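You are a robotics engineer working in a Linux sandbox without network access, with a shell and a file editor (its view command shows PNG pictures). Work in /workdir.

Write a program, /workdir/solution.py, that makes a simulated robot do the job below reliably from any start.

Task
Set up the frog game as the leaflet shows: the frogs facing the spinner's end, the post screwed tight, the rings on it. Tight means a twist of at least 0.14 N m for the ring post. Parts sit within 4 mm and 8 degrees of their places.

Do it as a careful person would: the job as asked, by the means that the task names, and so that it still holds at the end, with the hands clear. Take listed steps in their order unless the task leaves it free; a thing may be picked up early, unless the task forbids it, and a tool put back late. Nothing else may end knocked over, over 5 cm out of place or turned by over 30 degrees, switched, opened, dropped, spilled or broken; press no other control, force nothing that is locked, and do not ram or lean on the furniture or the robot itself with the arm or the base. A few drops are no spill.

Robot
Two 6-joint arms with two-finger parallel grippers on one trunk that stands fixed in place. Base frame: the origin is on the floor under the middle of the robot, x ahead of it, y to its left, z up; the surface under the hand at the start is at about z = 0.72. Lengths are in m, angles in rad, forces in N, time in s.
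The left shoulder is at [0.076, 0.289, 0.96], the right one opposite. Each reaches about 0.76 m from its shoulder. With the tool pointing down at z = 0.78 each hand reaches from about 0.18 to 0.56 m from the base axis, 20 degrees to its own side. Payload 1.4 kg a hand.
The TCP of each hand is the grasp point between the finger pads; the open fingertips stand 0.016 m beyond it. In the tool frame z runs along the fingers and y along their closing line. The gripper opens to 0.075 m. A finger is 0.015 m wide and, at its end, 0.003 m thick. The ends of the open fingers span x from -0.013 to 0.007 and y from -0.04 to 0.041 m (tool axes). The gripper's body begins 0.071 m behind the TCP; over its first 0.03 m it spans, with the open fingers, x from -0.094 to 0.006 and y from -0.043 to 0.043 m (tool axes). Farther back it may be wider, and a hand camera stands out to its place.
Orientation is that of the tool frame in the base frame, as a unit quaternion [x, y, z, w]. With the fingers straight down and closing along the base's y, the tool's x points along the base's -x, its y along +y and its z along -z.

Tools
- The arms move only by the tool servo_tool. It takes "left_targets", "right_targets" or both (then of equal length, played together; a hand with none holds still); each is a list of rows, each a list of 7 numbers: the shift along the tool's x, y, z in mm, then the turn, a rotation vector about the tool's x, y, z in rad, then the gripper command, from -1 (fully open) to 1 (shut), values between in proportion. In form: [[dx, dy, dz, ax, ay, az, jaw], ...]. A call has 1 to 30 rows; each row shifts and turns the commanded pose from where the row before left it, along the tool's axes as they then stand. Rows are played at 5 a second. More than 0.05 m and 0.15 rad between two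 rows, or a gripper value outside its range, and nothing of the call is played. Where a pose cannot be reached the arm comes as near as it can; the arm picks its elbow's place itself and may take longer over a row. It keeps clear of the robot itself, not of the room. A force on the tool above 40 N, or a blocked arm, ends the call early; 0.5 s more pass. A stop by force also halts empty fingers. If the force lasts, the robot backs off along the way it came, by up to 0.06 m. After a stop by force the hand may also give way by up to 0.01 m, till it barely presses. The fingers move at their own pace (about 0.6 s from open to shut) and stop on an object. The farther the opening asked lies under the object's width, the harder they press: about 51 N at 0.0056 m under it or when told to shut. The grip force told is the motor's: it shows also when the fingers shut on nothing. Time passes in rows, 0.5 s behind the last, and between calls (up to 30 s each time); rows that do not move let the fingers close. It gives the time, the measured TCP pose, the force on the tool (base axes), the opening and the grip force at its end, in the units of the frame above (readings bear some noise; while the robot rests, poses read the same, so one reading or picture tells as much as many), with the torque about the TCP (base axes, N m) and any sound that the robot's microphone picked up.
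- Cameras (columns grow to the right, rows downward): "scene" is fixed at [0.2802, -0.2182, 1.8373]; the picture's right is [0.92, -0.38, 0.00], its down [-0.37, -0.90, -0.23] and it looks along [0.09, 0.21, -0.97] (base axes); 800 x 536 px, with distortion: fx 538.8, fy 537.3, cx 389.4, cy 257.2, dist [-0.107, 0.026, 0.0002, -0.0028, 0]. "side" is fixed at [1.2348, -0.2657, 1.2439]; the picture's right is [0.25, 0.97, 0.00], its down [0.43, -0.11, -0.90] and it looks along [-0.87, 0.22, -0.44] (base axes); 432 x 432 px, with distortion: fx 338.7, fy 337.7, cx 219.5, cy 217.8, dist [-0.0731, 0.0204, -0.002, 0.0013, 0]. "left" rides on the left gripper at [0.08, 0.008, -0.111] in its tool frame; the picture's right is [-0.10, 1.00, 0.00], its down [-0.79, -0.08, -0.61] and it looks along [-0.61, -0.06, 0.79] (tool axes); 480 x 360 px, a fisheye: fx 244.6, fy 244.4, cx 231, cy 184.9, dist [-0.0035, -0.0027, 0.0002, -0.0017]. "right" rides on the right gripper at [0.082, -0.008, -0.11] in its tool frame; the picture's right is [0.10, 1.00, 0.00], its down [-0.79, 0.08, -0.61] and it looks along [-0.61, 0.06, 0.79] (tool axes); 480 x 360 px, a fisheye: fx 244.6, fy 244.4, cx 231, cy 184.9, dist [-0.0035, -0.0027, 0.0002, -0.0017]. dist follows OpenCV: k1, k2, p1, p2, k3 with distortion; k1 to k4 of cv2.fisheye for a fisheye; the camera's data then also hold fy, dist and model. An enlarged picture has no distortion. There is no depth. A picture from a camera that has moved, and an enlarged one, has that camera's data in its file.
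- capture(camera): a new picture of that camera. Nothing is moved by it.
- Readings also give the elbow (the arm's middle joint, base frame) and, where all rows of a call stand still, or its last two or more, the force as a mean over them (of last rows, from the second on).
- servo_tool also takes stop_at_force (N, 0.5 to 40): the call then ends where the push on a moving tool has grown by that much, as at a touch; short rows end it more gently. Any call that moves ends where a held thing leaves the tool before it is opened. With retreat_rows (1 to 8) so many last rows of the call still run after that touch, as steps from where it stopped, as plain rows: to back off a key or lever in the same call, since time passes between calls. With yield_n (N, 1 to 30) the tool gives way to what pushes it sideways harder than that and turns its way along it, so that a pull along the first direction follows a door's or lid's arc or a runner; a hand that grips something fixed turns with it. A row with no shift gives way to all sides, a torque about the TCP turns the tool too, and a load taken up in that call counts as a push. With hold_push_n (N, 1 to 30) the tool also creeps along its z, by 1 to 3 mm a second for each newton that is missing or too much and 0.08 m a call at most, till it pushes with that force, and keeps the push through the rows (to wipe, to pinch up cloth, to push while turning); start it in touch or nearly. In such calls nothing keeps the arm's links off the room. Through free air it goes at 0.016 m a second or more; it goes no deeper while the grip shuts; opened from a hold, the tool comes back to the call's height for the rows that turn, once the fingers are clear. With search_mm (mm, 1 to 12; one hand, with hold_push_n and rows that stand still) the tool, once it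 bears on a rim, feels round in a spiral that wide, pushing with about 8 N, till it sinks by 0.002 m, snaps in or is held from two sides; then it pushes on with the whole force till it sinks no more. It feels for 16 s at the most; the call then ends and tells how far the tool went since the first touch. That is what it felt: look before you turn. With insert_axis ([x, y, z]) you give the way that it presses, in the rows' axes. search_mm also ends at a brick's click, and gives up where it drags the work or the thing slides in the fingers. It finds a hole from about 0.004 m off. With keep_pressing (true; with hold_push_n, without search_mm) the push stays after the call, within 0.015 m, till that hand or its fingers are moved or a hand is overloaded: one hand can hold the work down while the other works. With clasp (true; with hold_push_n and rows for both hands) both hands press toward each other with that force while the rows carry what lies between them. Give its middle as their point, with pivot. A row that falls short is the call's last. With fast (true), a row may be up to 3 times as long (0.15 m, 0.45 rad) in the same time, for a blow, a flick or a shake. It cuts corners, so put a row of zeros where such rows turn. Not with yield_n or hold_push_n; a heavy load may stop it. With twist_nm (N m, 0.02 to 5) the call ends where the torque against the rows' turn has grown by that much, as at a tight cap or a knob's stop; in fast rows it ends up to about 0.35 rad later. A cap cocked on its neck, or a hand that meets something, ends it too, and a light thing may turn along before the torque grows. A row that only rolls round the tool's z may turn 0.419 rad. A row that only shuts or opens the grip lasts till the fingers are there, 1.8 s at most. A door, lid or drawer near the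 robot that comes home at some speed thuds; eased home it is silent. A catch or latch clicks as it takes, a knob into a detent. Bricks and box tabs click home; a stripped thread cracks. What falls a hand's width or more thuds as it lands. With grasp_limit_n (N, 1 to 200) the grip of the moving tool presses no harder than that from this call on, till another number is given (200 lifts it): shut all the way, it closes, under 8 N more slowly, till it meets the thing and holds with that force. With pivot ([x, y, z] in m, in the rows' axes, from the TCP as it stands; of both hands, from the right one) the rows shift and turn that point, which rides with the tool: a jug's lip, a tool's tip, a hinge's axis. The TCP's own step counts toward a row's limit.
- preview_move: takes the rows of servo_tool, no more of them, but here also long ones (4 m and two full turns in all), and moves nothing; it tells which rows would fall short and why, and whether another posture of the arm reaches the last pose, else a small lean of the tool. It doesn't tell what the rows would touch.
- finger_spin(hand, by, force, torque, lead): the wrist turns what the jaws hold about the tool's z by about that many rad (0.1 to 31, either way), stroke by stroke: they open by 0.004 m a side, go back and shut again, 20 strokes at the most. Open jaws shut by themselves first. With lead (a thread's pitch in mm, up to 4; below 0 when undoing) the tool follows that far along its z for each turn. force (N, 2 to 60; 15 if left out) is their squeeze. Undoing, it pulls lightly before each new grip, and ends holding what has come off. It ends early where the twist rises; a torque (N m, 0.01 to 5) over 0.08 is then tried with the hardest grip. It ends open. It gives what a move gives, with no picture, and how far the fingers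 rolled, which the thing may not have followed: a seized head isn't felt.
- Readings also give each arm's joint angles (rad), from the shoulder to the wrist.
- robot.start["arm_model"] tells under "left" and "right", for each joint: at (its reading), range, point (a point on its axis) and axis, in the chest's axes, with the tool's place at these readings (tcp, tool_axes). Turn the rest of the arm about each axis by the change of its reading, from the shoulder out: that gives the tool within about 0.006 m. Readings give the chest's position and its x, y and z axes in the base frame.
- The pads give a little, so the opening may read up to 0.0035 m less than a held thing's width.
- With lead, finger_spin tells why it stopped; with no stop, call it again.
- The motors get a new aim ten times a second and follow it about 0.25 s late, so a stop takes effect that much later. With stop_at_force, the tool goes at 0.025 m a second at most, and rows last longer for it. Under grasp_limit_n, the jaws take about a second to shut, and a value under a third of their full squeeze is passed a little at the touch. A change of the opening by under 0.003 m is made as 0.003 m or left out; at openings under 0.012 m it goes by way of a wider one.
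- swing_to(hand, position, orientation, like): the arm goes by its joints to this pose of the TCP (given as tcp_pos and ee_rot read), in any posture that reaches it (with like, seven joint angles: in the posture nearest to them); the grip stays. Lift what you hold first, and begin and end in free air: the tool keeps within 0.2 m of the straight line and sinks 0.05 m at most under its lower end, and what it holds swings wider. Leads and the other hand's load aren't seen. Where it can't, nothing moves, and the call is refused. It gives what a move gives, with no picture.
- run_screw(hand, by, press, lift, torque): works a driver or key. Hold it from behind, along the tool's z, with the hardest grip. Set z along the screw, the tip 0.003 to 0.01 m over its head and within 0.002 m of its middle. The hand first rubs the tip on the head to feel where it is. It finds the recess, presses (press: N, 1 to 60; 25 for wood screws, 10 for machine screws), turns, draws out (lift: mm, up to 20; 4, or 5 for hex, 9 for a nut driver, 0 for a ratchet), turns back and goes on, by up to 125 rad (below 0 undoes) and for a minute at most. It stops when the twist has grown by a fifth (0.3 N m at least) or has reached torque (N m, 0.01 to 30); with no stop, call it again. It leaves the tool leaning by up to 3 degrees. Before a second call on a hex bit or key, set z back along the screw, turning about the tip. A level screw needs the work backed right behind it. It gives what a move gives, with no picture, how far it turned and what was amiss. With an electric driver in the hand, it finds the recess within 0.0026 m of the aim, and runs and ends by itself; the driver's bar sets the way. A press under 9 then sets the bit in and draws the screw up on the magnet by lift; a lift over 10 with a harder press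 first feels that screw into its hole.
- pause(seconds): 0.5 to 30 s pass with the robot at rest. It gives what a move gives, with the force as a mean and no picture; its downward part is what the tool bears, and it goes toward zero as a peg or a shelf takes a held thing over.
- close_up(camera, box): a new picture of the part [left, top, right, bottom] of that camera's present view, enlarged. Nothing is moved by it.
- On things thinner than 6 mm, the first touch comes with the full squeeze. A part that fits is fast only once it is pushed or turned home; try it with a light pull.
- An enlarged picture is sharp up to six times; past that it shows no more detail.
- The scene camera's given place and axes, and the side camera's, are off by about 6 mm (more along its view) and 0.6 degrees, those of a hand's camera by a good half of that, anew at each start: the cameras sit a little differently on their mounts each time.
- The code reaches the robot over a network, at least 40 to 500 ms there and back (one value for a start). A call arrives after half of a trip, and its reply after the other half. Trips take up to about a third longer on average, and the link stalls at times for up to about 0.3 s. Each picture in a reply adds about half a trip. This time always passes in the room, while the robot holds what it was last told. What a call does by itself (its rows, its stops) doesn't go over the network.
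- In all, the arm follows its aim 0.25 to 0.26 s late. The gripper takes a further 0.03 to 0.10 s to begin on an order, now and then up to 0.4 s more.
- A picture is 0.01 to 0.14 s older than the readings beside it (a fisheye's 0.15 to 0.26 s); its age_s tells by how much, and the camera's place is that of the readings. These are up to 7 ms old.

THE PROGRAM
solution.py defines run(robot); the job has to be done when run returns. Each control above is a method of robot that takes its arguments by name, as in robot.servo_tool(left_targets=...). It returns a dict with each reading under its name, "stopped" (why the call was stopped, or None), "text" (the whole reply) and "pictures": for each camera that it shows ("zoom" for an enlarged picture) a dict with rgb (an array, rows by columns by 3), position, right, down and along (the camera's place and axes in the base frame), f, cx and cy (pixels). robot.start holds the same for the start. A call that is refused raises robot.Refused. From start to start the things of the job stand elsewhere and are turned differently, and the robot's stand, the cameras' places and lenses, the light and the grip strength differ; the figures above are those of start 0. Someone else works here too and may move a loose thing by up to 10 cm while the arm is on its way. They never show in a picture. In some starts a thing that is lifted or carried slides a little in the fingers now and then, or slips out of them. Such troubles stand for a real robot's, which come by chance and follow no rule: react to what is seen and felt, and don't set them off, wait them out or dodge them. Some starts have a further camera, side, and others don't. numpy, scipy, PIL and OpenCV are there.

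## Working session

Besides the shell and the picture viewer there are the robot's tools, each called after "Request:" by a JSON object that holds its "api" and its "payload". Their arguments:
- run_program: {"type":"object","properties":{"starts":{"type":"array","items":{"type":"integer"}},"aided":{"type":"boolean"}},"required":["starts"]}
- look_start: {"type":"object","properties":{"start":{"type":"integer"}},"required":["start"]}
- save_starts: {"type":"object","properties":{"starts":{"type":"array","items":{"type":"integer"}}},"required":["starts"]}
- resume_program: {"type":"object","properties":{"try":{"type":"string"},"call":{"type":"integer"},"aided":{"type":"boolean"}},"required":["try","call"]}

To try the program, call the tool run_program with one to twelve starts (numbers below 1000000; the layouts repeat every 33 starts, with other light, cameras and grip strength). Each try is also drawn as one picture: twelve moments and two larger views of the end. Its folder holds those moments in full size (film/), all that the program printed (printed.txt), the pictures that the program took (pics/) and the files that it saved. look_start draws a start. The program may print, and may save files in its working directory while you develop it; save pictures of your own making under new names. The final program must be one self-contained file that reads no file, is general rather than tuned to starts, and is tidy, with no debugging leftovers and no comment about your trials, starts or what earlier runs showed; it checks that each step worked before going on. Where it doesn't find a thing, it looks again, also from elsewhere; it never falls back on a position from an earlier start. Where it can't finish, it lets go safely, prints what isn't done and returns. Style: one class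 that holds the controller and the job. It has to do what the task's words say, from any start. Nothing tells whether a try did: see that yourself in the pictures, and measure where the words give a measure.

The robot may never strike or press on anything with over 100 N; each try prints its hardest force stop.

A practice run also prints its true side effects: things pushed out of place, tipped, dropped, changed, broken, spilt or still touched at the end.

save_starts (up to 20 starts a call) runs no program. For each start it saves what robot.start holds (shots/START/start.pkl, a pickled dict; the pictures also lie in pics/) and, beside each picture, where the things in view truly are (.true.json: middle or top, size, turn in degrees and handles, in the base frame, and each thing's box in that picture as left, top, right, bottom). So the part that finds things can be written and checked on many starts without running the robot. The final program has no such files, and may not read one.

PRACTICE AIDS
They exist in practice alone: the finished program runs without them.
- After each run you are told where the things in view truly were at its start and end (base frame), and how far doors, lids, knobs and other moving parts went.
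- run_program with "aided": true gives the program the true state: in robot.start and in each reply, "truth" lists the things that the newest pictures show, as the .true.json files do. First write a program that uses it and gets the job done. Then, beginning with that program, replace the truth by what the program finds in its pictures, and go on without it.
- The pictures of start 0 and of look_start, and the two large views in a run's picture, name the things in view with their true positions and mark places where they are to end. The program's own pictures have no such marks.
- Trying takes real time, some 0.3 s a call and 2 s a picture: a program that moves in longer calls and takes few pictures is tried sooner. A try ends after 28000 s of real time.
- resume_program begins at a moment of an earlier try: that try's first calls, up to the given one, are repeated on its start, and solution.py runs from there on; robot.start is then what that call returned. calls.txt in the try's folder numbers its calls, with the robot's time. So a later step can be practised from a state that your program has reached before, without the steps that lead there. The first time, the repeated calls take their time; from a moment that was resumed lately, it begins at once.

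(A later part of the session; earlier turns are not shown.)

```bash
cd /workdir && cat src/g_look.py src/i_job.py dev/hooks.py dev/p3.py
```

```text
    # ------------------------------------------------------------ looking

    def shoot(self, arm, points):
        """An enlarged picture of these points, by an arm's camera or, with no arm, by the scene camera."""
        name = arm.hand if arm else 'scene'
        camera = self.tool(arm) @ arm.mount if arm else self.scene
        reply = self.robot.close_up(camera=name, box=zoom_box(self.lenses[name], apply(inverse(camera), points)))
        return make_view(reply['pictures']['zoom'], camera)

    def add(self, name, T, lost=False):
        """Takes a thing into the books; for one that is lost, T is where to begin looking."""
        kind = self.kinds[name]
        self.things.append(Record(kind=kind, T=T, lost=lost, placed=name == 'tray', relief=None,
                                  wear={hand: np.zeros(len(kind.grips)) for hand in HANDS}))
        return self.things[-1]

    def standing(self, without=()):
        """The things whose places are known and that no hand holds."""
        without = [id(thing) for thing in (*without, *[arm.held for arm in self.arms])]
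        return [thing for thing in self.things if not thing.lost and id(thing) not in without]

    def missing(self):
        return [thing for thing in self.things if thing.lost]

    def screens(self, arm, without=()):
        """All that may hide something from a camera."""
        found = [(thing.kind.model, thing.T) for thing in self.standing(without)]
        if arm:
            found.append((fingers_shape(round(max(arm.width, 0) / MM * 2) / 2), self.tool(arm)))
            if arm.held and not any(arm.held is thing for thing in without):
                found.append((arm.held.kind.model, self.tool(arm) @ arm.grip))
        return found

    def update(self, thing, seen, about):
        """Shifts and turns a thing on its level to where a point of it was seen; the game moves as one."""
        before, after = apply(thing.T, about), apply(seen, about)
        change = shift(*after[:2]) @ spin(Z * turn_of(seen @ thing.T.T)[2]) @ shift(*-before[:2])
        for other in self.things:
            if other is thing or (thing.placed and other.placed):
                other.T = change @ other.T

    def locate(self, arm, view, thing, reach):
        """Fits a standing thing: where it is thought to be or, if that suits less well, within reach of there."""
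        kind = thing.kind
        screens = self.screens(arm, [thing])
        height, tilt = (0.8, 0.3) if thing.placed else (1.5, 0.8)
        step = np.degrees(0.005 / kind.radius)
        trust = spread((3, 3, height) if reach else 1.0, (tilt, tilt, step / 2))
        fit = refine(view, kind.model, thing.T, thing.T, in_frame(trust, thing.T), screens, (6, 4, 2.5, 1.4, 0.8))
        if fit.support < 0.88 and reach:
            count = int(min(reach / 0.008, 180 / step))
            guesses = turned(thing.T, step * np.arange(-count, count + 1), kind.middle)
            moved = hunt(view, kind.model, guesses, reach, trust, screens, step)
            fit = moved if moved.support > fit.support + 0.02 else fit
        fit.good = fit.support > kind.known and fit.count > 25
        self.note('locate ' + kind.name, view, kind.model, fit, screens, off=gap(thing.T, fit.T) / ([MM] * 3 + [DEG] * 3))
        return fit

    def insist(self, arm, view, thing, reach):
        """The pose at which an arm sees a thing; the thing counts as lost if it is not seen."""
        fit = self.locate(arm, view, thing, reach)
        if not fit.good:
            thing.lost = True
            raise RuntimeError(f'the {thing.kind.name} is not seen where it was')
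        return fit.T

    def find_large(self, view, name, middle, height, yaw):
        """Finds a large thing in the scene camera's overview: first about where it is looked for, then all over."""
        model = self.kinds[name].model
        screens = self.screens(None)
        for places, angles in (([(0, -0.1), (0, 0.1)], np.arange(-25, 26, 5)),
                               (itertools.product((-0.12, 0.12), (-0.45, -0.15, 0.15, 0.45)), np.arange(0, 360, 5))):
            guesses = [T for place in places for T in turned(pose((*np.add(middle, place), height)), yaw + angles)]
            fit = hunt(view, model, guesses, 0.17, spread((30, 30, 8), (0.6, 0.6, 8)), screens, 5)
            if fit.support > 0.42:
                close = self.shoot(None, around(apply(fit.T, model.corners), 0.03))
                fit = refine(close, model, fit.T, fit.T, spread((10, 10, 8), (0.6, 0.6, 2)), screens, (6, 4, 2, 1.3, 0.8))
                if fit.support > 0.55:
                    return upright(pose(on_level(close, fit.T[:3, 3], height), fit.T[:3, :3]))
        raise RuntimeError(f'the {name} was not found')

    def overview(self):
        for arm in self.arms:
            self.park(arm)
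        return self.shoot(None, np.array(list(itertools.product((0.22, 0.7), (-0.45, 0.58), [TABLE]))))

    def survey(self):
        """Finds the tray, the deck and the two racks with what stands in them."""
        view = self.overview()
        self.tray = self.add('tray', self.find_large(view, 'tray', (0.48, 0.05), TABLE + 2 * MM, -90))
        middle = self.tray.T[:2, 3]
        self.deck = self.add('deck', self.find_large(view, 'deck', middle + (0, 0.3), TABLE + 30 * MM, -90))
        self.add('stand', self.deck.T)
        rack = self.add('rack', self.find_large(view, 'full rack', middle + (0.05, -0.25), TABLE, 0))
        for name, y in RACKED:
            self.add(name, rack.T @ shift(0, y * MM, 6 * MM))
        rack = self.add('leg rack', self.find_large(view, 'full leg rack', middle + (-0.15, 0.27), TABLE, -90))
        for x in LEG_SLOTS:
            self.add('leg', rack.T @ shift(x * MM, 0, 5 * MM))
        for name in ['ring'] * 4 + ['small frog'] * 2 + ['large frog', 'post', 'spinner']:
            self.add(name, pose((*middle - (0.05, 0.27), TABLE)), lost=True)

    def find_again(self, thing):
        """Looks for a lost thing: where it was, from another side, then round about."""
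        skin = apply(thing.T, thing.kind.skin)
        arm = self.go_and_see(skin, max(0.24, 2 * thing.kind.radius), [arm for arm in self.arms if not arm.held],
                              avoid=[(self.tool(arm) @ arm.mount)[:3, 3] for arm in self.arms],
                              face=thing.T[:3, :3] @ thing.kind.face)
        if arm:
            view = self.shoot(arm, around(skin, 0.11))
            fit = self.locate(arm, view, thing, 0.03)
            if fit.good and not self.overlaps(thing.kind, fit.T, [t for t in self.things if t.placed and thing.placed]):
                self.update(thing, fit.T, thing.kind.middle)
                thing.lost = False
                return
        if thing is self.tray or thing is self.deck:
            T = self.find_large(self.overview(), thing.kind.name, thing.T[:2, 3], thing.T[2, 3], heading(thing.T) / DEG)
            self.update(thing, T, np.zeros(3))
            thing.lost = False
            return
        thing.placed = False
        if arm:
            self.spot(view, self.screens(arm))
        if thing.lost:
            self.search_scene(thing.T[:2, 3])
            self.search_by_hand(thing.T[:2, 3])

    def spot(self, view, screens):
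        """Finds the lost things that a picture shows loose on the table."""
        for stuff in sorted({thing.kind.stuff for thing in self.missing()}):
            radii = [thing.kind.radius for thing in self.missing() if thing.kind.stuff == stuff]
            for ray in seeds(view, stuff, max(min(radii), 0.018), screens)[:4 + len(radii)]:
                best, enough = None, 0.68
                for thing in {thing.kind.name: thing for thing in self.missing()}.values():
                    kind = thing.kind
                    if kind.stuff == stuff and (best is None or best[1].support < enough):
                        fit = self.fit_on_table(view, kind, ray, screens)
                        if fit.share > 0.45 and fit.support > kind.known + 0.3 * (1 - fit.share) and (
                                best is None or fit.support > best[1].support):
                            best = thing, fit
                if best and not self.overlaps(best[0].kind, best[1].T):
                    thing, fit = best
                    thing.T, thing.lost = resting(thing.kind, fit.T, view=view), False
                    screens = screens + [(thing.kind.model, thing.T)]
                    self.note('spot ' + thing.kind.name, view, thing.kind.model, fit, at=thing.T[:3, 3] / MM)

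    def overlaps(self, kind, T, without=()):
        """Whether a thing at T would take up the room of one that is known."""
        core = apply(T, kind.middle + 0.6 * (kind.skin - kind.middle))
        return any(inside(model, apply(inverse(U), core)).mean() > 0.15 for model, U in self.screens(None, without))

    def fit_on_table(self, view, kind, ray, screens):
        """The best fit of a kind, in any of its rests and turned any way, about where a ray meets the table."""
        fits = []
        for rest in kind.rests:
            middle = apply(rest, kind.middle)
            place = on_level(view, view.camera[:3, 3] + ray, TABLE + middle[2])
            if not framed(view, place, 0.02):
                return NO_FIT
            period = next((a for a in (15, 60, 90, 180) if alike(kind, rest, spin(Z * a * DEG) @ rest)), 360)
            step = period / np.ceil(period * DEG * kind.radius / 0.007)
            guesses = turned(pose(place - middle) @ rest, np.arange(0, period, step), kind.middle)
            fits.append(hunt(view, kind.model, guesses, 0.02, spread((10, 10, 4), (1.5, 1.5, 10)), screens, step))
        return max(fits, key=lambda fit: fit.support)

    def open_spots(self, focus):
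        """Spots all over the free part of the table, and how far each is from the focus."""
        spots = np.array(list(itertools.product(np.arange(0.2, 0.77, 0.02), np.arange(-0.56, 0.6, 0.02), [TABLE + 0.01])))
        spots = spots[headroom(self.maps(), spots)[2] > 0]
        return spots, np.linalg.norm(spots[:, :2] - focus, axis=1)

    def search_scene(self, focus):
        """Looks for the lost things by the scene camera, from the focus outward."""
        for arm in self.arms:
            self.park(arm)
        spots, far = self.open_spots(focus)
        left = np.ones(len(spots), bool)
        while self.missing() and np.count_nonzero(left & (far < 0.36)) > 8:
            middle = spots[left & (np.linalg.norm(spots - spots[left][np.argmin(far[left])], axis=1) < 0.2)].mean(0)
            view = self.shoot(None, around(middle, 0.17))
            self.note('search', view)
            self.spot(view, self.screens(None))
            left &= ~framed(view, spots, 0.035) & (np.linalg.norm(spots - middle, axis=1) > 0.1)

    def search_by_hand(self, focus):
        """The same by the hands' cameras, first where the scene camera cannot see."""
        spots, far = self.open_spots(focus)
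        for left in (~self.in_sight(spots, self.scene[:3, 3]) & (far < 0.45), np.ones(len(spots), bool)):
            for _ in range(6):
                if self.missing() and left.any():
                    crowd = (np.linalg.norm(spots[left, None] - spots[left], axis=2) < 0.07).sum(1)
                    middle = spots[left][np.argmax(crowd * (1 - far[left]))]
                    left = left & (np.linalg.norm(spots - middle, axis=1) > 0.05)
                    arm = self.go_and_see(around(middle, 0.04), 0.28)
                    if arm:
                        view = self.shoot(arm, around(middle, 0.15))
                        self.note('search', view)
                        self.spot(view, self.screens(arm))
                        left &= ~(framed(view, spots, 0.035) & self.in_sight(spots, view.camera[:3, 3]))

    def in_sight(self, points, eye, without=()):
        seen = np.ones(len(points), bool)
        for model, T in self.screens(None, without):
            seen &= ~hidden(model, apply(inverse(T), points), apply(inverse(T), eye), 2 * MM)
        return seen

    def go_and_see(self, points, distance, arms=None, without=(), avoid=(), face=np.zeros(3)):
        """Takes a hand's camera to where it sees most of these points, and a face with that normal; gives that arm."""
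        options = []
        for arm in arms or self.arms:
            tools, joints = self.viewpoints(arm, points.mean(0), (distance, 1.25 * distance))
            sights = tools[:, :3, :3] @ SIGHT
            costs = (0.3 * np.abs(joints - arm.q).max(1) + 3 * (1 + sights[:, 2]) + 0.5 * arm.parked
                     + 10 * np.maximum(0.5 - np.abs(sights @ face), 0))
            for k in np.argsort(costs)[:60:2]:
                eye = (tools[k] @ arm.mount)[:3, 3]
                unseen = 1 - self.in_sight(points, eye, without).mean()
                again = sum(np.linalg.norm(eye - old) < 0.08 for old in avoid)
                options.append((costs[k] + 6 * unseen + 3 * again, len(options), arm, tools[k]))
        if options:
            _, _, arm, tool = min(options)
            self.take_over(arm)
            self.travel(arm, tool)
            return arm

    def viewpoints(self, arm, point, distances, margin=0.03, sight=SIGHT):
        """Tool poses in free air from which a line of sight of the arm's camera meets a point, and their joints."""
        toward = point - arm_base(arm.hand)
        swing = turn(Z * np.arctan2(toward[1], toward[0]))
        tools = []
        for tilt, lean, roll in itertools.product(range(0, 61, 15), (-24, 0, 24), range(-100, 101, 25)):
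            axes = swing @ turn(-Y * tilt * DEG) @ turn(X * lean * DEG) @ turn(Z * roll * DEG) @ DOWN
            tools += [pose(point - axes @ (arm.mount[:3, 3] + distance * sight), axes) for distance in distances]
        tools = np.array(tools)
        q, room = self.joints(arm, tools)
        good = (room > 0.12) & ((tools[:, :3, :3] @ sight)[:, 2] < -0.6)
        good[good] = self.clearance(arm, tools[good], self.maps(), OPEN)[2] > margin
        return tools[good], q[good]

    def fit_mount(self, arm):
        """Finds how the hand's camera truly sits, from where it sees the fingers."""
        tool, model = self.tool(arm), fingers_shape(round(arm.width / MM * 2) / 2)
        view = self.shoot(arm, apply(tool, around(model.rows[:, :3], 0.008)))
        fits = [hunt(view, model, [pose(view.camera[:3, 2] * depth * MM) @ tool], 6 * MM, spread(3, 0.4), level=False)
                for depth in (-6, -3, 0, 3, 6)]
        fit = max(fits, key=lambda fit: fit.support)
        self.note('mount', view, model, fit, at=(inverse(fit.T) @ view.camera)[:3, 3] / MM)
        if fit.support > arm.mount_support:
            arm.mount, arm.mount_support = inverse(fit.T) @ view.camera, fit.support

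    def solve_errors(self, arm, sightings):
        """Fits the joints' offsets and the pose of the arm's base to camera poses; gives each sighting's misfit."""
        errors = np.zeros(11)
        for _ in range(5):
            arm.offsets = errors[:6]
            arm.base = pose(arm_base(arm.hand) + errors[6:9], turn(np.r_[errors[9:], 0])) @ pose(-arm_base(arm.hand))
            info = np.diag(1 / np.repeat((0.06, 0.015, 0.015), (6, 3, 2)) ** 2)
            pull, misfits = -info @ errors, []
            for q, camera in sightings:
                tool, seen = self.tool(arm, q), camera @ inverse(arm.mount)
                miss = np.r_[(seen - tool)[:3, 3], turn_of(seen @ tool.T)] / SIGHTING
                J = error_slopes(arm.hand, q + arm.offsets)
                info, pull = info + J.T @ J, pull + J.T @ miss
                misfits.append(np.linalg.norm(miss))
            errors = errors + np.linalg.solve(info, pull)
        return info, misfits

    def calibrate(self, arm):
        """Finds the errors of an arm's readings by looking at the tray from several sides."""
        self.take_over(arm)
        tray, sightings, tried = self.tray, [], []
        middle = apply(tray.T, (0, 0, 20 * MM))
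        while len(tried) < 12:
            info, misfits = self.solve_errors(arm, sightings)
            if len(sightings) >= 5:
                self.note('misfits', m=np.array(misfits), off=arm.offsets * 1e3, base=gap(np.eye(4), arm.base) * 1e3)
                if max(misfits) < 5 and arm.mount_support > 0.55:
                    return
                del sightings[int(np.argmax(misfits))]
                continue
            for_mount = bool(sightings) and arm.mount_support < 0.85
            if for_mount:
                tools, joints = self.viewpoints(arm, middle - 12 * MM * Z, (0.23, 0.26), sight=unit(-arm.mount[:3, 3]))
            else:
                tools, joints = self.viewpoints(arm, middle, (0.25, 0.3), 0.03 if sightings else 0.05)
            gains = [np.linalg.slogdet(info + J.T @ J)[1] - 0.6 * np.abs(q - arm.q).max()
                     - 9 * sum(np.abs(q - old).max() < 0.3 for old in tried)
                     for q in joints for J in [error_slopes(arm.hand, q)]]
            best = int(np.argmax(gains))
            tried.append(joints[best])
            self.travel(arm, tools[best], 52 * MM)
            if for_mount:
                self.fit_mount(arm)
            view = self.shoot(arm, apply(tray.T, tray.kind.model.corners))
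            away = unit(middle - view.camera[:3, 3])
            guesses = [pose(away * depth * MM) @ T for depth in (-24, -12, 0, 12, 24) for T in turned(tray.T, range(-8, 9, 4))]
            fit = hunt(view, tray.kind.model, guesses, 0.06, spread(20, 4), self.screens(arm, [tray]), 4, level=False)
            self.note('cal', view, tray.kind.model, fit)
            if fit.support > 0.72 and fit.share > 0.25:
                sightings.append((arm.q, tray.T @ inverse(fit.T) @ view.camera))
        raise RuntimeError(f'the {arm.hand} arm could not be calibrated')
    # ------------------------------------------------------------ the job

    def make_step(self, name, base, place):
        """A step of the leaflet. The hand needs room at each pose of its sweep, and lift over that."""
        kind = self.kinds[name]
        depth = {**ENTRIES, **LOWERINGS}[name][0] * MM
        step = Record(kind=kind, base={'tray': self.tray, 'deck': self.deck}[base], place=place, seat=place, part=None,
                      depth=depth, lift=depth + 0.012, grips=np.arange(len(kind.grips)), sweep=[np.eye(4)], tries=0)
        if name == 'post':
            step.grips = np.flatnonzero((kind.grips[:, 2, 2] < -0.999) & (kind.grips[:, 2, 3] > 0.05))
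            step.sweep, step.twists = [spin(-Z * angle) for angle in np.linspace(-0.1, STROKE, 4)], []
        if name == 'ring':
            step.place, step.depth = at(*STUD + Z * 47), 9 * MM
        if name == 'spinner':
            step.depth = 10 * MM
        return step

    def holder(self):
        return next((arm for arm in self.arms if arm.held), None)

    def take(self, step):
        """Picks up the part for a step that is easiest to get."""
        loose = [thing for thing in self.things if thing.kind is step.kind and not thing.placed]
        if step.part and step.part.lost:
            self.find_again(step.part)
        elif all(thing.lost for thing in loose):
            self.find_again(loose[0])
        loose = [step.part] if step.part and not step.part.lost else [thing for thing in loose if not thing.lost]
        if not loose:
            raise RuntimeError(f'no {step.kind.name} was found')
        plan = min((self.plan(thing, step) for thing in loose), key=lambda plan: plan.cost)
        if not np.isfinite(plan.cost):
            raise RuntimeError(f'no way was found to take the {step.kind.name} to its place')
        arm, step.part = plan.arm, plan.thing
        self.note('plan ' + step.kind.name, hand=arm.hand, cost=plan.cost, rest=plan.rest is not None,
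                  tilt=np.degrees(np.arccos(-(plan.thing.T @ step.kind.grips[plan.grip])[2, 2])))
        if self.grasp(arm, plan.thing, plan.grip):
            arm.rest = plan.rest
            if plan.rest is None:
                arm.grip = arm.taken = arm.grip @ inverse(plan.turn)
            self.lift(arm)

    def put(self, arm, step):
        """One try at putting the held part in its place; gives whether it was then seen there."""
        thing, name = arm.held, step.kind.name
        step.tries += 1
        if not (self.insert if name in ENTRIES else self.lower)(arm, step):
            return False
        if name == 'post':
            return self.screw_on(step)
        if name == 'ring':
            self.lower_ring(arm, step)
        self.let_go(arm, step.base.T @ step.seat)
        thing.placed = self.inspect(arm, thing, step)
        return thing.placed

    def advance(self, step):
        """Does what a step needs next; gives whether the step is then done."""
        arm = self.holder()
        if step.base.lost:
            self.find_again(step.base)
        elif step.part and step.part.placed:
            if not step.part.lost:
                return self.screw_on(step)
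            self.find_again(step.part)
        elif not arm:
            self.take(step)
        elif arm.rest is not None:
            self.set_down(arm, arm.rest)
        else:
            return self.put(arm, step)
        return False

    def recover(self):
        """After a trouble: notes what has left a hand, and lets go of what is fast on the game."""
        arm = self.holder()
        if arm and arm.held.placed:
            self.let_go(arm, arm.held.T)
        elif arm and self.slipped(arm):
            thing, arm.held, arm.bias = arm.held, None, arm.idle_bias
            thing.T, thing.lost = resting(thing.kind, self.tool(arm) @ arm.grip), True

    def complete(self, step):
        troubles = []
        for _ in range(30):
            try:
                if self.advance(step):
                    return
            except RuntimeError as trouble:
                troubles.append(str(trouble))
                self.note('TROUBLE ' + str(trouble))
                self.recover()
                if len(troubles) > 8 or troubles.count(troubles[-1]) > 3:
                    raise
        raise RuntimeError(f'the {step.kind.name} did not go in')

    def prepare(self):
        self.survey()
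        focus = self.missing()[0].T[:2, 3]
        self.search_scene(focus)
        for arm in self.arms:
            self.calibrate(arm)
        self.search_by_hand(focus)
        self.mark_mat()
import pickle as _pickle, time as _time
np.set_printoptions(precision=2,suppress=True,linewidth=170)
LOG=[]
class Spy:
    def __init__(s,robot): s.r=robot; s.start=robot.start; s.Refused=robot.Refused; s.n=0; s.game=None; s.clock=robot.start.get('clock',0)
    def __getattr__(s,name):
        f=getattr(s.r,name)
        def g(**kw):
            r=f(**kw); s.n+=1;
            if r.get('stopped') or 'ound' in r.get('text',''):trace(f'[{s.n}] REPLY',r.get('stopped'),[l for l in r['text'].split(chr(10)) if 'ound' in l][:2])
            s.clock=r.get('clock',s.clock)
            LOG.append(dict(n=s.n,call=name,kw=kw,reply={k:v for k,v in r.items() if k!='pictures'},
                 arms={a.hand:{k:getattr(a,k,None) for k in('aim','bias','slack','command','offsets','base','mount')} for a in s.game.arms} if s.game else None))
            return r
        return g
def _draw(view,model,T,screens=(),s=1.5,img=None,col=None):
    im=cv2.resize(view.rgb[...,::-1],None,fx=s,fy=s,interpolation=cv2.INTER_CUBIC) if img is None else img
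    e=seen_edges(view,model,T,screens)
    for uv,n,k in zip(e.uv,e.normal,e.kind):
        q=(uv+0.5)*s-0.5;t=n[::-1]*[1,-1]*0.8
        cv2.line(im,tuple(np.round((q-t)*16).astype(int)),tuple(np.round((q+t)*16).astype(int)),col or ((255,0,255) if k else (255,255,0)),1,cv2.LINE_AA,4)
    return im
_trace=open('trace.txt','w')
def trace(*a):
    print(*a,file=_trace,flush=True)
def _note(self,tag,view=None,model=None,fit=None,screens=(),**more):
    n=self.robot.n
    text=' '.join(f'{k}={np.round(v,2) if isinstance(v,(float,np.ndarray)) else v}' for k,v in more.items())
    if fit is not None:text=f'sup={fit.support:.2f} n={fit.count} sh={fit.share:.2f} '+text
    trace(f"[{n} {self.reply['clock']:.0f}s] {tag} {text}")
    if view is not None and fit is None:
        cv2.imwrite(f'v{n:04d}.jpg',view.rgb[...,::-1])
        _pickle.dump(dict(rgb=view.rgb,f=view.f,centre=view.centre,camera=view.camera,T=None,things=[(t.kind.name,t.T) for t in self.things if not t.lost],
            arms={a.hand:(self.tool(a),a.width) for a in self.arms}),open(f'v{n:04d}.pkl','wb'))
    elif view is not None:
        view.drawn=_draw(view,model,fit.T,screens,img=getattr(view,'drawn',None))
        cv2.imwrite(f'v{n:04d}.jpg',view.drawn)
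        _pickle.dump(dict(rgb=view.rgb,f=view.f,centre=view.centre,camera=view.camera,T=fit.T,things=[(t.kind.name,t.T) for t in self.things if not t.lost],
            arms={a.hand:(self.tool(a),a.width) for a in self.arms}),open(f'v{n:04d}.pkl','wb'))
FrogGame.note=_note
import glob as _glob, io as _io, os as _os, traceback as _tb
class _P(_pickle.Pickler):
    def persistent_id(s,o):
        return s.ids.get(id(o))
class _U(_pickle.Unpickler):
    def persistent_load(s,k): return s.kinds[k]
def checkpoint(g,tag):
    st={k:v for k,v in vars(g).items() if k not in('robot','kinds')};st['reply']={k:v for k,v in g.reply.items() if k!='pictures'}
    with open(f"ck_{g.robot.n:04d}_{tag}_{g.robot.clock:.2f}.pkl",'wb') as f:
        p=_P(f);p.ids={id(k):n for n,k in g.kinds.items()};p.dump((g.robot.n,tag,st))
    _pickle.dump(LOG,open('log.pkl','wb'));trace(f'== checkpoint {tag} call {g.robot.n} cpu {_time.process_time():.0f}')
def begin(robot):
    spy=Spy(robot);clock=robot.start.get('clock',0)
    if clock>0:
        s=_os.getcwd().split('_start')[-1].split('_')[0]
        f=min(sorted(_glob.glob(f'/workdir/runs/*_start{s}/ck_*.pkl'))[::-1],key=lambda f:abs(float(f[:-4].split('_')[-1])-clock))
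        assert abs(float(f[:-4].split('_')[-1])-clock)<4.0,(f,clock)
        g=FrogGame.__new__(FrogGame);g.robot=spy;g.kinds=make_kinds()
        u=_U(open(f,'rb'));u.kinds=g.kinds;spy.n,tag,st=u.load();vars(g).update(st);spy.game=g;trace('resumed',f);g.plate=relief(trunk_shape(),np.eye(4))
        for a in g.arms:a.push=getattr(a,'push',np.zeros(6))
        for t in g.things:t.relief=None;t.lost=getattr(t,'lost',False);t.wear={h:np.zeros(len(t.kind.grips)) for h in HANDS}
        if abs(g.tray.T[2,3]-TABLE)<0.001:
            for t in g.things:
                if t.placed:t.T=shift(z=0.002)@t.T
            for a in g.arms:a.base=shift(z=0.002)@a.base
        return g,tag
    g=FrogGame(spy);spy.game=g
    return g,None
STOP=19
def run(robot):
    g,tag=begin(robot)
    try:
        if tag is None:g.prepare();tag=0;checkpoint(g,0)
        for k in range(tag,STOP):
            g.complete(g.make_step(*STEPS[k]));checkpoint(g,k+1)
        print('DONE')
    except Exception as e:
        print('FAILED',e);trace(_tb.format_exc())
    finally:_pickle.dump(LOG,open('log.pkl','wb'))
    g.note('end',g.overview())
```

```bash
cd /workdir && cat src/b_parts.py src/c_vision.py
```

```text
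# ---------------------------------------------------------------- the kit; x to the right, y to the back, z up

def frame(middle, inner, wall, z, stuff, **how):
    """Four walls round a rectangular opening."""
    (x, y), (a, b) = middle, np.array(inner) / 2
    return ([box((x + s * a, x + s * (a + wall)), (y - b - wall, y + b + wall), z, stuff, **how) for s in (1, -1)]
            + [box((x - a, x + a), (y + s * b, y + s * (b + wall)), z, stuff, **how) for s in (1, -1)])


CORNERS = [(-103, 83), (103, 83), (103, -83), (-103, -83)]
STUD = np.array([85, -128, 8])


def tray_shape():
    pieces = [box((-120, 120), (-100, 100), (0, 8), 'wood', pitch=4),
              box((50, 120), (-150, -100), (0, 8), 'wood', pitch=3),
              rod(STUD, STUD + 10 * Z, 2.9, 'steel', pitch=1), rim(STUD + 10.9 * Z, 2.1, 'steel', slope=1, pitch=1.3)]
    for corner in CORNERS:
        pieces += frame(corner, (18.8, 18.8), 7.6, (8, 36), 'wood', pitch=3)
    for s in (1, -1):
        pieces += [box((s * 120, s * 112), (-66, 66), (8, 36), 'wood', pitch=4),
                   box((-86, 86), (s * 100, s * 92), (8, 36), 'wood', pitch=4)]
        pieces += [box((x, x + 5), (s * 92, s * 84), (8, 36), 'wood', pitch=2.5) for x in (-40.4, -28.6, 23.6, 35.4)]
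    return shape(pieces)


def deck_shape():
    """The deck, with its top at z = 0."""
    pieces = [box((-120, 120), (-100, 100), (-8, 0), 'green', bevel=0, pitch=4), rim((0, -48, 0), -14.9, 'green')]
    pieces += [rim((x, y, 0), -4.25, 'green') for x, y in CORNERS]
    pieces += frame((0, 36), (45.2, 51.2), 3, (0, 6), 'wood', pitch=4)
    pieces += frame((0, 85), (170.8, 6.8), 4, (0, 20), 'wood', pitch=5)
    for s in (1, -1):
        pieces += [rim((s * 60, y, 0), -15.9, 'green', pitch=3) for y in (-18, -66)]
        pieces += frame((s * 60, 40), (31.2, 35.2), 3, (0, 6), 'wood', pitch=4)
        pieces += frame((s * 103, 0), (6.8, 130.8), 4, (0, 12), 'wood', pitch=5)
        xs = (s * 16.5, s * 22.5)
        pieces.append(box(xs, (-56.7, -39.3), (0, 15.4), 'brass', bevel=0.3, pitch=3))
        prong = ((3.8, 15.4), (8.7, 15.4), (8.7, 28), (6.1, 28), (3.8, 24))
        pieces += [block([(x, -48 + t * y, z) for x in xs for y, z in prong], 'brass', bevel=0.3, pitch=3)
                   for t in (1, -1)]
    return shape(pieces)


def stand_shape():
    """What the deck lies on at first, in the deck's frame."""
    return shape([box((s * 82, s * 94), (-70, 70), (-30, -8), 'pale') for s in (1, -1)]
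                 + [box((-82, 82), (15, 37), (-30, -22), 'pale')])


DIVIDER = [(-91, 0), (91, 0), (91, 44), (-91, 44)]
SIDE_BOARD = [(-65, 0), (65, 0), (65, 75), (40, 75), (-65, 36)]
BACK_BOARD = [(s * x, z) for s in (1, -1) for x, z in ((85, 0), (85, 82), (72, 96.8), (52, 106.7), (27, 113), (0, 115))]
RACKED = [('divider', 76), ('divider', 38), ('side board', 0), ('side board', -38), ('back board', -76)]
BOARDS = {'divider': (DIVIDER, 'blue'), 'side board': (SIDE_BOARD, 'red'), 'back board': (BACK_BOARD, 'yellow')}
LEG_SLOTS = (-78, -26, 26, 78)


def board_pieces(name, y=0, z=0):
    profile, stuff = BOARDS[name]
    return [block(sorted({(a, y + side, z + b) for a, b in profile for side in (-3, 3)}), stuff, pitch=2.5)]


def rack_pieces():
    return [box((-55, 55), (-90, 90), (0, 6), 'pale', pitch=4)] + [
        box((s * 43, s * 55), (y + t * 3.4, y + t * 9.2), (6, 28), 'pale', pitch=4)
        for _, y in RACKED for s in (1, -1) for t in (1, -1)]


def leg_pieces(x=0, z=0):
    foot = np.array([x, 0, z])
    tip = np.r_[circle(foot + 87 * Z, 3.9, 12)[0], circle(foot + 90 * Z, 1.2, 12)[0]]
    return [box((x - 9, x + 9), (-9, 9), (z, z + 75), 'wood', bevel=1.1, pitch=1.5), block(tip, 'brass', edges=False),
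            rod(foot + 75 * Z, foot + 87 * Z, 3.9, 'brass', pitch=1), rim(foot + 87 * Z, 3.9, 'brass', pitch=1)]


def leg_rack_pieces():
    return [box((-98, 98), (-20, 20), (0, 5), 'pale', pitch=3)] + [
        wall for x in LEG_SLOTS for wall in frame((x, 0), (21, 21), 5, (5, 20), 'pale', pitch=3)]


def frog_shape(width, depth):
    """A frog that faces -y."""
    eggs = [((0, 1.3, 10.2), (10.8, 14.1, 9), -31, 'brass'), ((0, -4.2, 25.5), (10.8, 9.4, 4), -47, 'brass'),
            ((0, -7.9, 17.4), (10.4, 9.1, 4.2), 6, 'brass'), ((0, -8.6, 21.2), (8.7, 5.2, 3.9), -10, 'mouth')]
    for s in (1, -1):
        eggs += [((s * 6.5, -2.2, 29.6), (3, 3, 3), 0, 'brass'), ((s * 11, 6.8, 5.4), (3.6, 8.3, 6.1), 18, 'brass'),
                 ((s * 9.3, -9.1, 6), (2.3, 2.3, 7.1), 0, 'brass')]
    scale = width / 30
    return shape([box((-width / 2, width / 2), (-depth / 2, depth / 2), (0, 12), 'brass', pitch=1.3)],
                 [(np.array(middle) * scale + 12 * Z, np.array(radii) * scale, lean, stuff)
                  for middle, radii, lean, stuff in eggs])


def spinner_shape():
    """The spinner about its middle, with the axle along x."""
    paddle = np.array(list(itertools.product((-14.45, 14.45), (-13, 13), (-1, 1))))
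    return shape([rod(-26 * X, 26 * X, 3, 'steel', pitch=1)]
                 + [rim(s * 27 * X, 2, 'steel', axis=s * X, slope=1, pitch=0.6) for s in (1, -1)]
                 + [block(paddle @ turn(X * s * 45 * DEG), 'steel', bevel=0.4, pitch=1.5) for s in (1, -1)])


def ring_shape():
    outer, inner = circle((0, 0, 0), 14.5, 12)[0], circle((0, 0, 1.2), 7.2, 12)[0]
    pieces = [block([*outer[[k - 1, k]], *inner[[k - 1, k]], *(outer[[k - 1, k]] + 9 * Z),
                     *(inner[[k - 1, k]] + 6.6 * Z)], 'brass', edges=False) for k in range(12)]
    for s in (1, -1):
        pieces += [rim(Z * (4.5 + s * 4.5), 14.5, 'brass', axis=s * Z, pitch=1.5),
                   rim(Z * (4.5 + s * 4.5), -8.15, 'brass', axis=s * Z, slope=1, pitch=2.5),
                   rim(Z * (4.5 + s * 3.3), -7, 'brass', axis=s * Z, pitch=1.5)]
    return shape(pieces)


def post_shape():
    foot = circle((0, 0, 0), 13.7, 6)[0]
    tip = np.r_[circle(60 * Z, 5.7, 12)[0], circle(63 * Z, 3, 12)[0]]
    return shape([block(np.r_[foot, foot + 13.4 * Z], 'steel', bevel=0, pitch=1.2), block(tip, 'steel', edges=False),
                  rod(13.4 * Z, 60 * Z, 5.7, 'steel'), rim(60 * Z, 5.7, 'steel', pitch=1.5),
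                  rim(63 * Z, 3, 'steel', slope=1)])


# ---------------------------------------------------------------- the hand; lengths in mm along the tool's axes

FINGER = [(16, 6.0, -5.0, 0.0, 2.3), (8, 6.5, -14.3, 0.1, 3.6), (-2, 7.2, -22.5, 0.35, 5.0),
          (-12, 7.9, -29.2, 0.6, 6.1), (-22, 8.6, -36.6, 0.85, 9.5), (-34, 9.4, -45.4, 1.15, 14.0),
          (-46, 10.2, -53.1, 1.45, 18.5), (-62, 11.2, -63.0, 1.85, 24.0)]
SIGHT = np.array([-0.3, 0.0, 0.954])  # a line of sight of the hand's camera that passes the fingers
PAD = np.array([0.0, 0.0, 10.0])
TIP_CORNERS = np.array([[6.0, 0.0, 16.0], [-6.0, 0.0, 16.0]])


def finger_pieces(side, gap_mm):
    """One finger as the hand's camera sees it; a row of FINGER is z, near x, far x, inner y and outer y."""
    cuts = [[(x, side * (gap_mm / 2 + y), z) for x in (near, far) for y in (inner, outer)]
            for z, near, far, inner, outer in FINGER]
    return [block(a + b, 'black', bevel=0, pitch=1.2) for a, b in zip(cuts, cuts[1:])]


@functools.lru_cache(None)
def fingers_shape(gap_mm):
    model = shape(finger_pieces(1, gap_mm) + finger_pieces(-1, gap_mm)
                  + [box((-94, 10), (-70, 70), (-110, -63), 'black', edges=False)])
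    rows, model.creases = model.rows, False
    model.rows = rows[((np.abs(rows[:, 5]) > 0.2) & (rows[:, 2] > -30 * MM)) | (rows[:, 2] > 14 * MM)]
    return model


def hand_points(hand):
    """Points round the hand (m), the way each goes as the jaws open, and the room that each wants under it."""
    rows = []
    for z in (16, 11, 5, -1, -8, -15, -22, -29, -36, -43, -50):
        share = (16 - z) / 66
        xs = np.linspace(6 + 4 * share, -6 - 88 * share, 2 + int(share * 5))
        rows += [(x, s * y, z, s, 3 * share) for s in (1, -1) for y in (0, 3 + 20 * share)
                 for x in (xs if y else xs[[0, -1]])]
    rows += [(x, y, -52, 0, 6) for x in np.linspace(12, -98, 7) for y in (-18, -6, 6, 18)]
    rows += [(x, s * y, z, 0, 6) for x in np.linspace(12, -98, 7) for s in (1, -1) for y, z in ((34, -56), (48, -62))]
    rows += [(x, y, z, 0, 6) for x in (12, -98) for y in (-46, -30, -15, 0, 15, 30, 46) for z in (-75, -100)]
    rows += [(88 + x, 8 * SIDE[hand] + y, -117 + z, 0, 6) for y in (-14, -5, 5, 14)
             for x, z in ((19, 0), (10, 10), (0, 19), (-10, 10), (-19, 0), (10, -10), (0, -19))]
    rows += [(x, 8 * SIDE[hand] + y, -110, 0, 6) for x in range(0, 70, 11) for y in (-5, 5)]
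    rows += [(*p, 0, 6) for z, radius in ((-135, 42), (-175, 60)) for p in circle((-44, 0, z), radius, 14)[0]]
    rows = np.array(rows, float)
    return Record(points=rows[:, :3] * MM, opening=np.outer(rows[:, 3] / 2, Y), margin=rows[:, 4] * MM)


# ---------------------------------------------------------------- pictures

def camera_told(picture):
    axes = Rotation.from_matrix(np.array([picture['right'], picture['down'], picture['along']]).T).as_matrix()
    return pose(picture['position'], axes)


def make_view(picture, camera=None):
    """A pinhole picture with its camera's pose and a colour space in which edges are looked for."""
    rgb = np.ascontiguousarray(picture['rgb'], np.uint8)
    lab = cv2.cvtColor(cv2.GaussianBlur(rgb.astype(np.float32) / 255, (0, 0), 0.7), cv2.COLOR_RGB2LAB)
    return Record(rgb=rgb, lab=lab, f=float(picture['f']), centre=np.array([picture['cx'], picture['cy']], float),
                  camera=camera_told(picture) if camera is None else camera, size=np.array(rgb.shape[1::-1]), cache={})


def zoom_box(lens, points):
    """The box to enlarge so that it takes in these points, which are given in the frame of the lens's camera."""
    size = np.array(lens['rgb'].shape[1::-1], float)
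    off = np.linalg.norm(points[:, :2], axis=1, keepdims=True) + 1e-9
    if lens.get('model') == 'fisheye':
        radius, form = np.arctan2(off, points[:, 2:]), np.ones(2)
    else:
        radius, form = np.minimum(off / np.maximum(points[:, 2:], 0.05), 1.3), size / size[1]
    radius = radius * (1 + lens['dist'][0] * radius ** 2 + lens['dist'][1] * radius ** 4)
    uv = np.clip(lens['f'] * radius * points[:, :2] / off + [lens['cx'], lens['cy']], 0, size)
    half = np.clip(np.max(np.ptp(uv, axis=0) / form), size[0] / form[0] / 6, size[1] - 2) * form / 2
    middle = np.clip((uv.min(0) + uv.max(0)) / 2, half + 0.5, size - half - 0.5)
    return [float(v) for v in np.r_[middle - half, middle + half]]


def project(view, points):
    return view.f * points[..., :2] / np.maximum(points[..., 2:], 1e-3) + view.centre


def ramp(value, zero, one):
    return np.clip((value - zero) / (one - zero), 0, 1)


def likeness(lab, stuff):
    """How well colours suit a material, from 0 to 1."""
    light, chroma = lab[..., 0], np.hypot(lab[..., 1], lab[..., 2])
    strength = chroma / (light + 12)
    if stuff == 'black':
        return np.maximum(ramp(light, 48, 34), ramp(chroma, 24, 14))
    if stuff == 'mouth':
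        return ramp(light, 48, 34) * ramp(lab[..., 1] - 0.7 * lab[..., 2], -1, 3)
    if stuff == 'paper':
        return ramp(light, 30, 50) * ramp(strength, 0.3, 0.2)
    if stuff == 'steel':
        return 0.5 + 0.5 * ramp(strength, 0.4, 0.2)
    hue, width = HUES[stuff]
    off = np.abs(wrap(np.degrees(np.arctan2(lab[..., 2], lab[..., 1])) - hue, 360))
    return ramp(off, width + 10, width) * ramp(strength, 0.14, 0.30)


HUES = {'wood': (64, 16), 'green': (145, 26), 'blue': (284, 22), 'red': (32, 16), 'yellow': (88, 16),
        'brass': (88, 20), 'pale': (82, 22)}


def seen_edges(view, model, T, screens=()):
    """The edges of the model at T as they would lie in the picture; screens are models, with poses, in the way.

    Samples weigh the more, the fewer others run the same way.
    """
    eye, world = view.camera[:3, 3], T
    T = inverse(view.camera) @ T
    edges = outline(model, inverse(T)[:3, 3])
    points = apply(T, edges.points)
    uv = project(view, points)
    keep = (points[:, 2] > 0.02) & np.all((uv > 4) & (uv < view.size - 5), axis=1)
    ahead = apply(world, edges.points)
    ahead += 3 * MM * unit(eye - ahead)
    for other, U in screens:
        back = inverse(U)
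        keep[keep] = ~hidden(other, apply(back, ahead[keep]), apply(back, eye), 0.7 * MM)
    points, uv = points[keep], uv[keep]
    along = unit(project(view, points + 1e-4 * edges.along[keep] @ T[:3, :3].T) - uv)
    normal = along[:, ::-1] * [1, -1]
    out = project(view, points + 1e-4 * edges.out[keep] @ T[:3, :3].T) - uv
    normal *= np.where(np.sum(normal * out, 1) < 0, -1, 1)[:, None]
    ways = ((normal @ [1, 1j]) ** 2)[:, None] ** np.arange(4)
    weight = np.maximum((ways @ (ways.conj().sum(0) * (1, 1.5, 1, 0.5))).real / 4 + 6, 6) ** -0.7
    return Record(points=edges.points[keep], uv=uv, normal=normal, kind=edges.kind[keep], stuff=edges.stuff[keep],
                  weight=weight / max(weight.sum(), 1e-9), share=len(uv) / max(len(keep), 1))


def edge_candidates(view, edges, reach):
    """Up to four colour steps across each edge sample: their offsets in pixels and how likely each is."""
    steps = np.arange(-reach - 4, reach + 5, dtype=np.float32)
    profile = 0
    for side in (-2, -1, 0, 1, 2):
        at = (edges.uv + side * edges.normal[:, ::-1] * [1, -1])[:, None] + steps[:, None] * edges.normal[:, None]
        profile = profile + cv2.remap(view.lab, at.astype(np.float32), None, cv2.INTER_LINEAR,
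                                      borderMode=cv2.BORDER_REPLICATE) / 5
    slope = (profile[:, 2:] - profile[:, :-2]) / 2
    size = np.linalg.norm(slope, axis=2)
    before, here, after = size[:, 2:-4], size[:, 3:-3], size[:, 4:-2]
    like = np.zeros(profile.shape[:2], np.float32)
    for index in np.unique(edges.stuff):
        like[edges.stuff == index] = likeness(profile[edges.stuff == index], STUFFS[index])
    inside = np.maximum(like[:, :-8], like[:, 2:-6])
    outside = np.minimum(like[:, 8:], like[:, 6:-2])
    shiny = edges.stuff[:, None] == STUFFS.index('steel')
    crease = (np.where(shiny | (slope[:, 3:-3, 0] < 0), 1.0, 0.6) * (0.04 + 0.96 * np.maximum(inside, outside))
              * (0.45 + 0.55 * np.minimum(inside, outside)))
    suits = np.where(edges.kind[:, None], (0.04 + 0.96 * inside) * (1 - 0.35 * outside), crease)
    worth = np.where((here > before) & (here >= after), suits * ramp(here, 0.5, 1.2) * here / (here + 2.0), 0)
    offset = steps[4:-4] + 0.5 * (before - after) / np.minimum(before - 2 * here + after, -1e-6)
    best = np.argsort(-worth, axis=1)[:, :4]
    worth = np.take_along_axis(worth, best, 1)
    return np.where(worth > 0, np.take_along_axis(offset, best, 1), 0), worth


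def edge_slopes(view, T, points, normal):
    """How far edge points move across their edges, in pixels, for a nudge of the model."""
    q = apply(T, points)
    across = np.c_[normal, -np.sum(normal * q[:, :2], 1) / q[:, 2]] * (view.f / q[:, 2:]) @ T[:3, :3]
    return np.c_[across, np.cross(points, across)]


def spread(shifts, turns):
    """Information matrix for the given uncertainties in mm and degrees."""
    return np.diag(1 / np.r_[np.broadcast_to(shifts, 3) * MM, np.broadcast_to(turns, 3) * DEG] ** 2)


NO_FIT = Record(T=None, support=0.0, count=0, share=0.0)


def refine(view, model, T, prior, trust, screens=(), blurs=(4.0, 2.0, 1.0, 0.7)):
    """Pulls the model at T onto the picture's edges, held to the pose prior by the information trust.

    All outlines may seem to swell or shrink a little, so that a thing's apparent width says little of its distance.
    """
    result = Record(**{**vars(NO_FIT), 'T': T})
    back = inverse(view.camera)
    pixel = pixel_size(view, apply(T, (model.low + model.high) / 2))
    held, swell = np.diag(np.full(7, (pixel / (0.25 * MM)) ** 2)), 0.0
    held[:6, :6] = trust
    for blur in np.unique(np.maximum(blurs, min(0.4 * MM / pixel, 2.0)))[::-1]:
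        edges = seen_edges(view, model, T, screens)
        if len(edges.uv) < 8:
            return result
        offset, worth = edge_candidates(view, edges, int(2.5 * blur + 2))
        scale = 1 / (0.35 * (1 + len(edges.uv) / 20) ** 0.5 * max(1.0, blur)) ** 2
        for _ in range(4):
            moved = np.sum((project(view, apply(back @ T, edges.points)) - edges.uv) * edges.normal, 1)
            miss = offset - (moved + swell * edges.kind)[:, None]
            pull = worth * np.exp(-0.5 * (miss / blur) ** 2)
            weight = pull.sum(1) / (pull.sum(1) + 0.15)
            miss = np.sum(pull * miss, 1) / (pull.sum(1) + 1e-9)
            J = np.c_[edge_slopes(view, back @ T, edges.points, edges.normal), edges.kind]
            step = np.linalg.solve(scale * (J.T * weight) @ J + held,
                                   scale * J.T @ (weight * miss) + held @ np.r_[gap(T, prior), -swell])
            T, swell = nudge(T, step[:6]), swell + step[6]
        result = Record(T=T, support=float(edges.weight @ np.minimum(pull.max(1) / 0.45, 1)), count=len(miss),
                        share=edges.share)
    return result


def edge_map(view, scale, stuff, sector):
    """Strength of the edges that face one of 16 ways and have the material behind them, in a shrunk picture."""
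    if (scale, stuff, sector) in view.cache:
        return view.cache[scale, stuff, sector]
    if scale not in view.cache:
        lab = cv2.resize(view.lab, None, fx=1 / scale, fy=1 / scale, interpolation=cv2.INTER_AREA)
        gx, gy = cv2.Sobel(lab, cv2.CV_32F, 1, 0) / 8, cv2.Sobel(lab, cv2.CV_32F, 0, 1) / 8
        view.cache[scale] = lab, np.sum(gx * gx, 2), np.sum(gx * gy, 2), np.sum(gy * gy, 2)
    lab, xx, xy, yy = view.cache[scale]
    if (scale, stuff) not in view.cache:
        view.cache[scale, stuff] = likeness(lab, STUFFS[stuff]).astype(np.float32)
    c, s = float(np.cos(sector * np.pi / 8)), float(np.sin(sector * np.pi / 8))
    square = np.maximum(c * c * xx + 2 * c * s * xy + s * s * yy, 0)
    size = np.sqrt(square)
    inside, outside = [cv2.warpAffine(view.cache[scale, stuff], np.float32([[1, 0, d * c], [0, 1, d * s]]),
                                      lab.shape[1::-1]) for d in (1.5, -1.5)]
    worth = size / (size + 3) * (square / (xx + yy + 0.3)) ** 3 * (0.05 + 0.95 * inside) * (1 - 0.4 * outside)
    view.cache[scale, stuff, sector] = cv2.GaussianBlur(worth, (0, 0), 0.7)
    return view.cache[scale, stuff, sector]


def slide(view, model, T, reach, scale, screens=(), most=200):
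    """Slides the model's edges over the picture by up to reach pixels; gives the best score and that pose."""
    edges = seen_edges(view, model, T, screens)
    if len(edges.uv) < 8:
        return 0.0, T
    r = int(np.ceil(reach / scale))
    votes = np.zeros((2 * r + 1, 2 * r + 1), np.float32)
    chosen = np.unique(np.linspace(0, len(edges.uv) - 1, most).astype(int))
    sectors = np.round(np.arctan2(edges.normal[:, 1], edges.normal[:, 0]) * 8 / np.pi).astype(int) % 16
    cells = np.round((edges.uv + 0.5) / scale - 0.5).astype(int)
    weights = edges.weight[chosen] / edges.weight[chosen].mean()
    for weight, (stuff, sector, u, v) in zip(weights.tolist(), np.c_[edges.stuff, sectors, cells][chosen].tolist()):
        worth = edge_map(view, scale, stuff, sector)
        part = worth[max(v - r, 0):v + r + 1, max(u - r, 0):u + r + 1]
        top, left = max(r - v, 0), max(r - u, 0)
        votes[top:top + part.shape[0], left:left + part.shape[1]] += weight * part
    v, u = np.unravel_index(np.argmax(votes), votes.shape)
    depth = apply(inverse(view.camera) @ T, edges.points.mean(0))[2]
    return float(votes[v, u]) / (len(chosen) + 15), pose(view.camera[:3, :2] @ [u - r, v - r] * scale * depth / view.f) @ T


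def pixel_size(view, point):
    return max(apply(inverse(view.camera), point)[2], 0.05) / view.f


def framed(view, points, margin):
    """Which points lie in the picture, at least margin (m) from its border."""
    points = apply(inverse(view.camera), points)
    uv = project(view, points)
    return np.minimum(uv, view.size - uv).min(-1) * np.maximum(points[..., 2], 0) / view.f > margin


def on_level(view, point, height):
    """Where the camera's ray through a point meets a height."""
    eye = view.camera[:3, 3]
    return eye + (point - eye) * (height - eye[2]) / min(point[2] - eye[2], -1e-3)


def turned(T, angles, about=(0, 0, 0)):
    """T turned by each of the angles (degrees) about the upright through one of its points."""
    point = apply(T, about)
    return [pose(point) @ spin(Z * angle * DEG) @ pose(-point) @ T for angle in angles]


def in_frame(trust, T):
    """An information matrix in base axes, restated in the axes of T."""
    axes = np.kron(np.eye(2), T[:3, :3])
    return axes.T @ trust @ axes


def hunt(view, model, guesses, reach, trust, screens=(), step=0.0, level=True):
    """The best fit of a model within reach (m) of any of the guesses, which lie step degrees apart.

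    With level, the model keeps the height of its guess till the last refinement.
    """
    middle, size = (model.low + model.high) / 2, np.linalg.norm(model.high - model.low)
    places = np.array([apply(guess, middle) for guess in guesses])
    pixel = pixel_size(view, places[0])
    screens = [(other, U) for other, U in screens if passes(
        other, apply(inverse(U), places), apply(inverse(U), view.camera[:3, 3]), reach + size / 2).any()]
    coarse = int(np.clip(round(min(size / pixel, 1.2 * view.size[1]) / 42), 2, 6))
    fine = (coarse + 1) // 2

    def slid(guess, pixels, scale):
        score, T = slide(view, model, guess, pixels, scale, screens)
        at = apply(T, middle)
        return score, pose(on_level(view, at, apply(guess, middle)[2]) - at) @ T if level else T

    tries = sorted((slid(guess, reach / pixel, coarse) for guess in guesses), key=lambda t: -t[0])
    tries = [max((slid(U, 2 * coarse, fine) for U in turned(T, {-step / 3, 0, step / 3}, middle)), key=lambda t: t[0])
             for score, T in tries[:4] if score >= 0.7 * tries[0][0]]
    fits = [refine(view, model, T, T, in_frame(trust, T), screens, [b for b in (6, 4, 2.5, 1.4) if b <= 2 * fine] + [0.8])
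            for score, T in tries if score >= 0.75 * max(t[0] for t in tries)]
    return max(fits, key=lambda fit: fit.support * fit.count / (fit.count + 20))


def seeds(view, stuff, radius, screens):
    """Rays (base axes) to the likeliest spots, outside the screens, for a thing of this material and size."""
    pixel = (view.camera[2, 3] - TABLE) / view.f / max(-view.camera[2, 2], 0.5)
    if stuff == 'steel':
        slopes = [cv2.Sobel(view.lab[..., 0], cv2.CV_32F, k, 1 - k) / 8 for k in (0, 1)]
        grey = cv2.erode(likeness(view.lab, stuff).astype(np.float32) * 2 - 1, np.ones((9, 9), np.uint8))
        worth = grey * ramp(np.hypot(*slopes), 0.8, 2.5) * 2
    else:
        worth = likeness(view.lab, stuff).astype(np.float32) ** 2
    for corners in (apply(inverse(view.camera) @ T, hull) for model, T in screens for hull in model.hulls):
        if corners[:, 2].min() > 0.02:
            hull = cv2.convexHull(np.clip(project(view, corners), -9e3, 9e3).astype(np.int32))
            cv2.fillConvexPoly(worth, hull, 0)
            cv2.polylines(worth, [hull], True, 0, int(6 * MM / pixel) + 1)
    worth = cv2.resize(worth, None, fx=0.25, fy=0.25, interpolation=cv2.INTER_AREA)
    blob, wide = [cv2.GaussianBlur(worth, (0, 0), radius / pixel / k) for k in (8, 2)]
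    worth = blob - wide
    size = int(radius / pixel / 4) * 2 + 1
    v, u = np.nonzero((worth == cv2.dilate(worth, np.ones((size, size), np.uint8))) & (worth > 0.08))
    order = np.argsort(-worth[v, u])
    return np.c_[(np.c_[u, v][order] * 4 + 1.5 - view.centre) / view.f, np.ones(len(u))] @ view.camera[:3, :3].T
```

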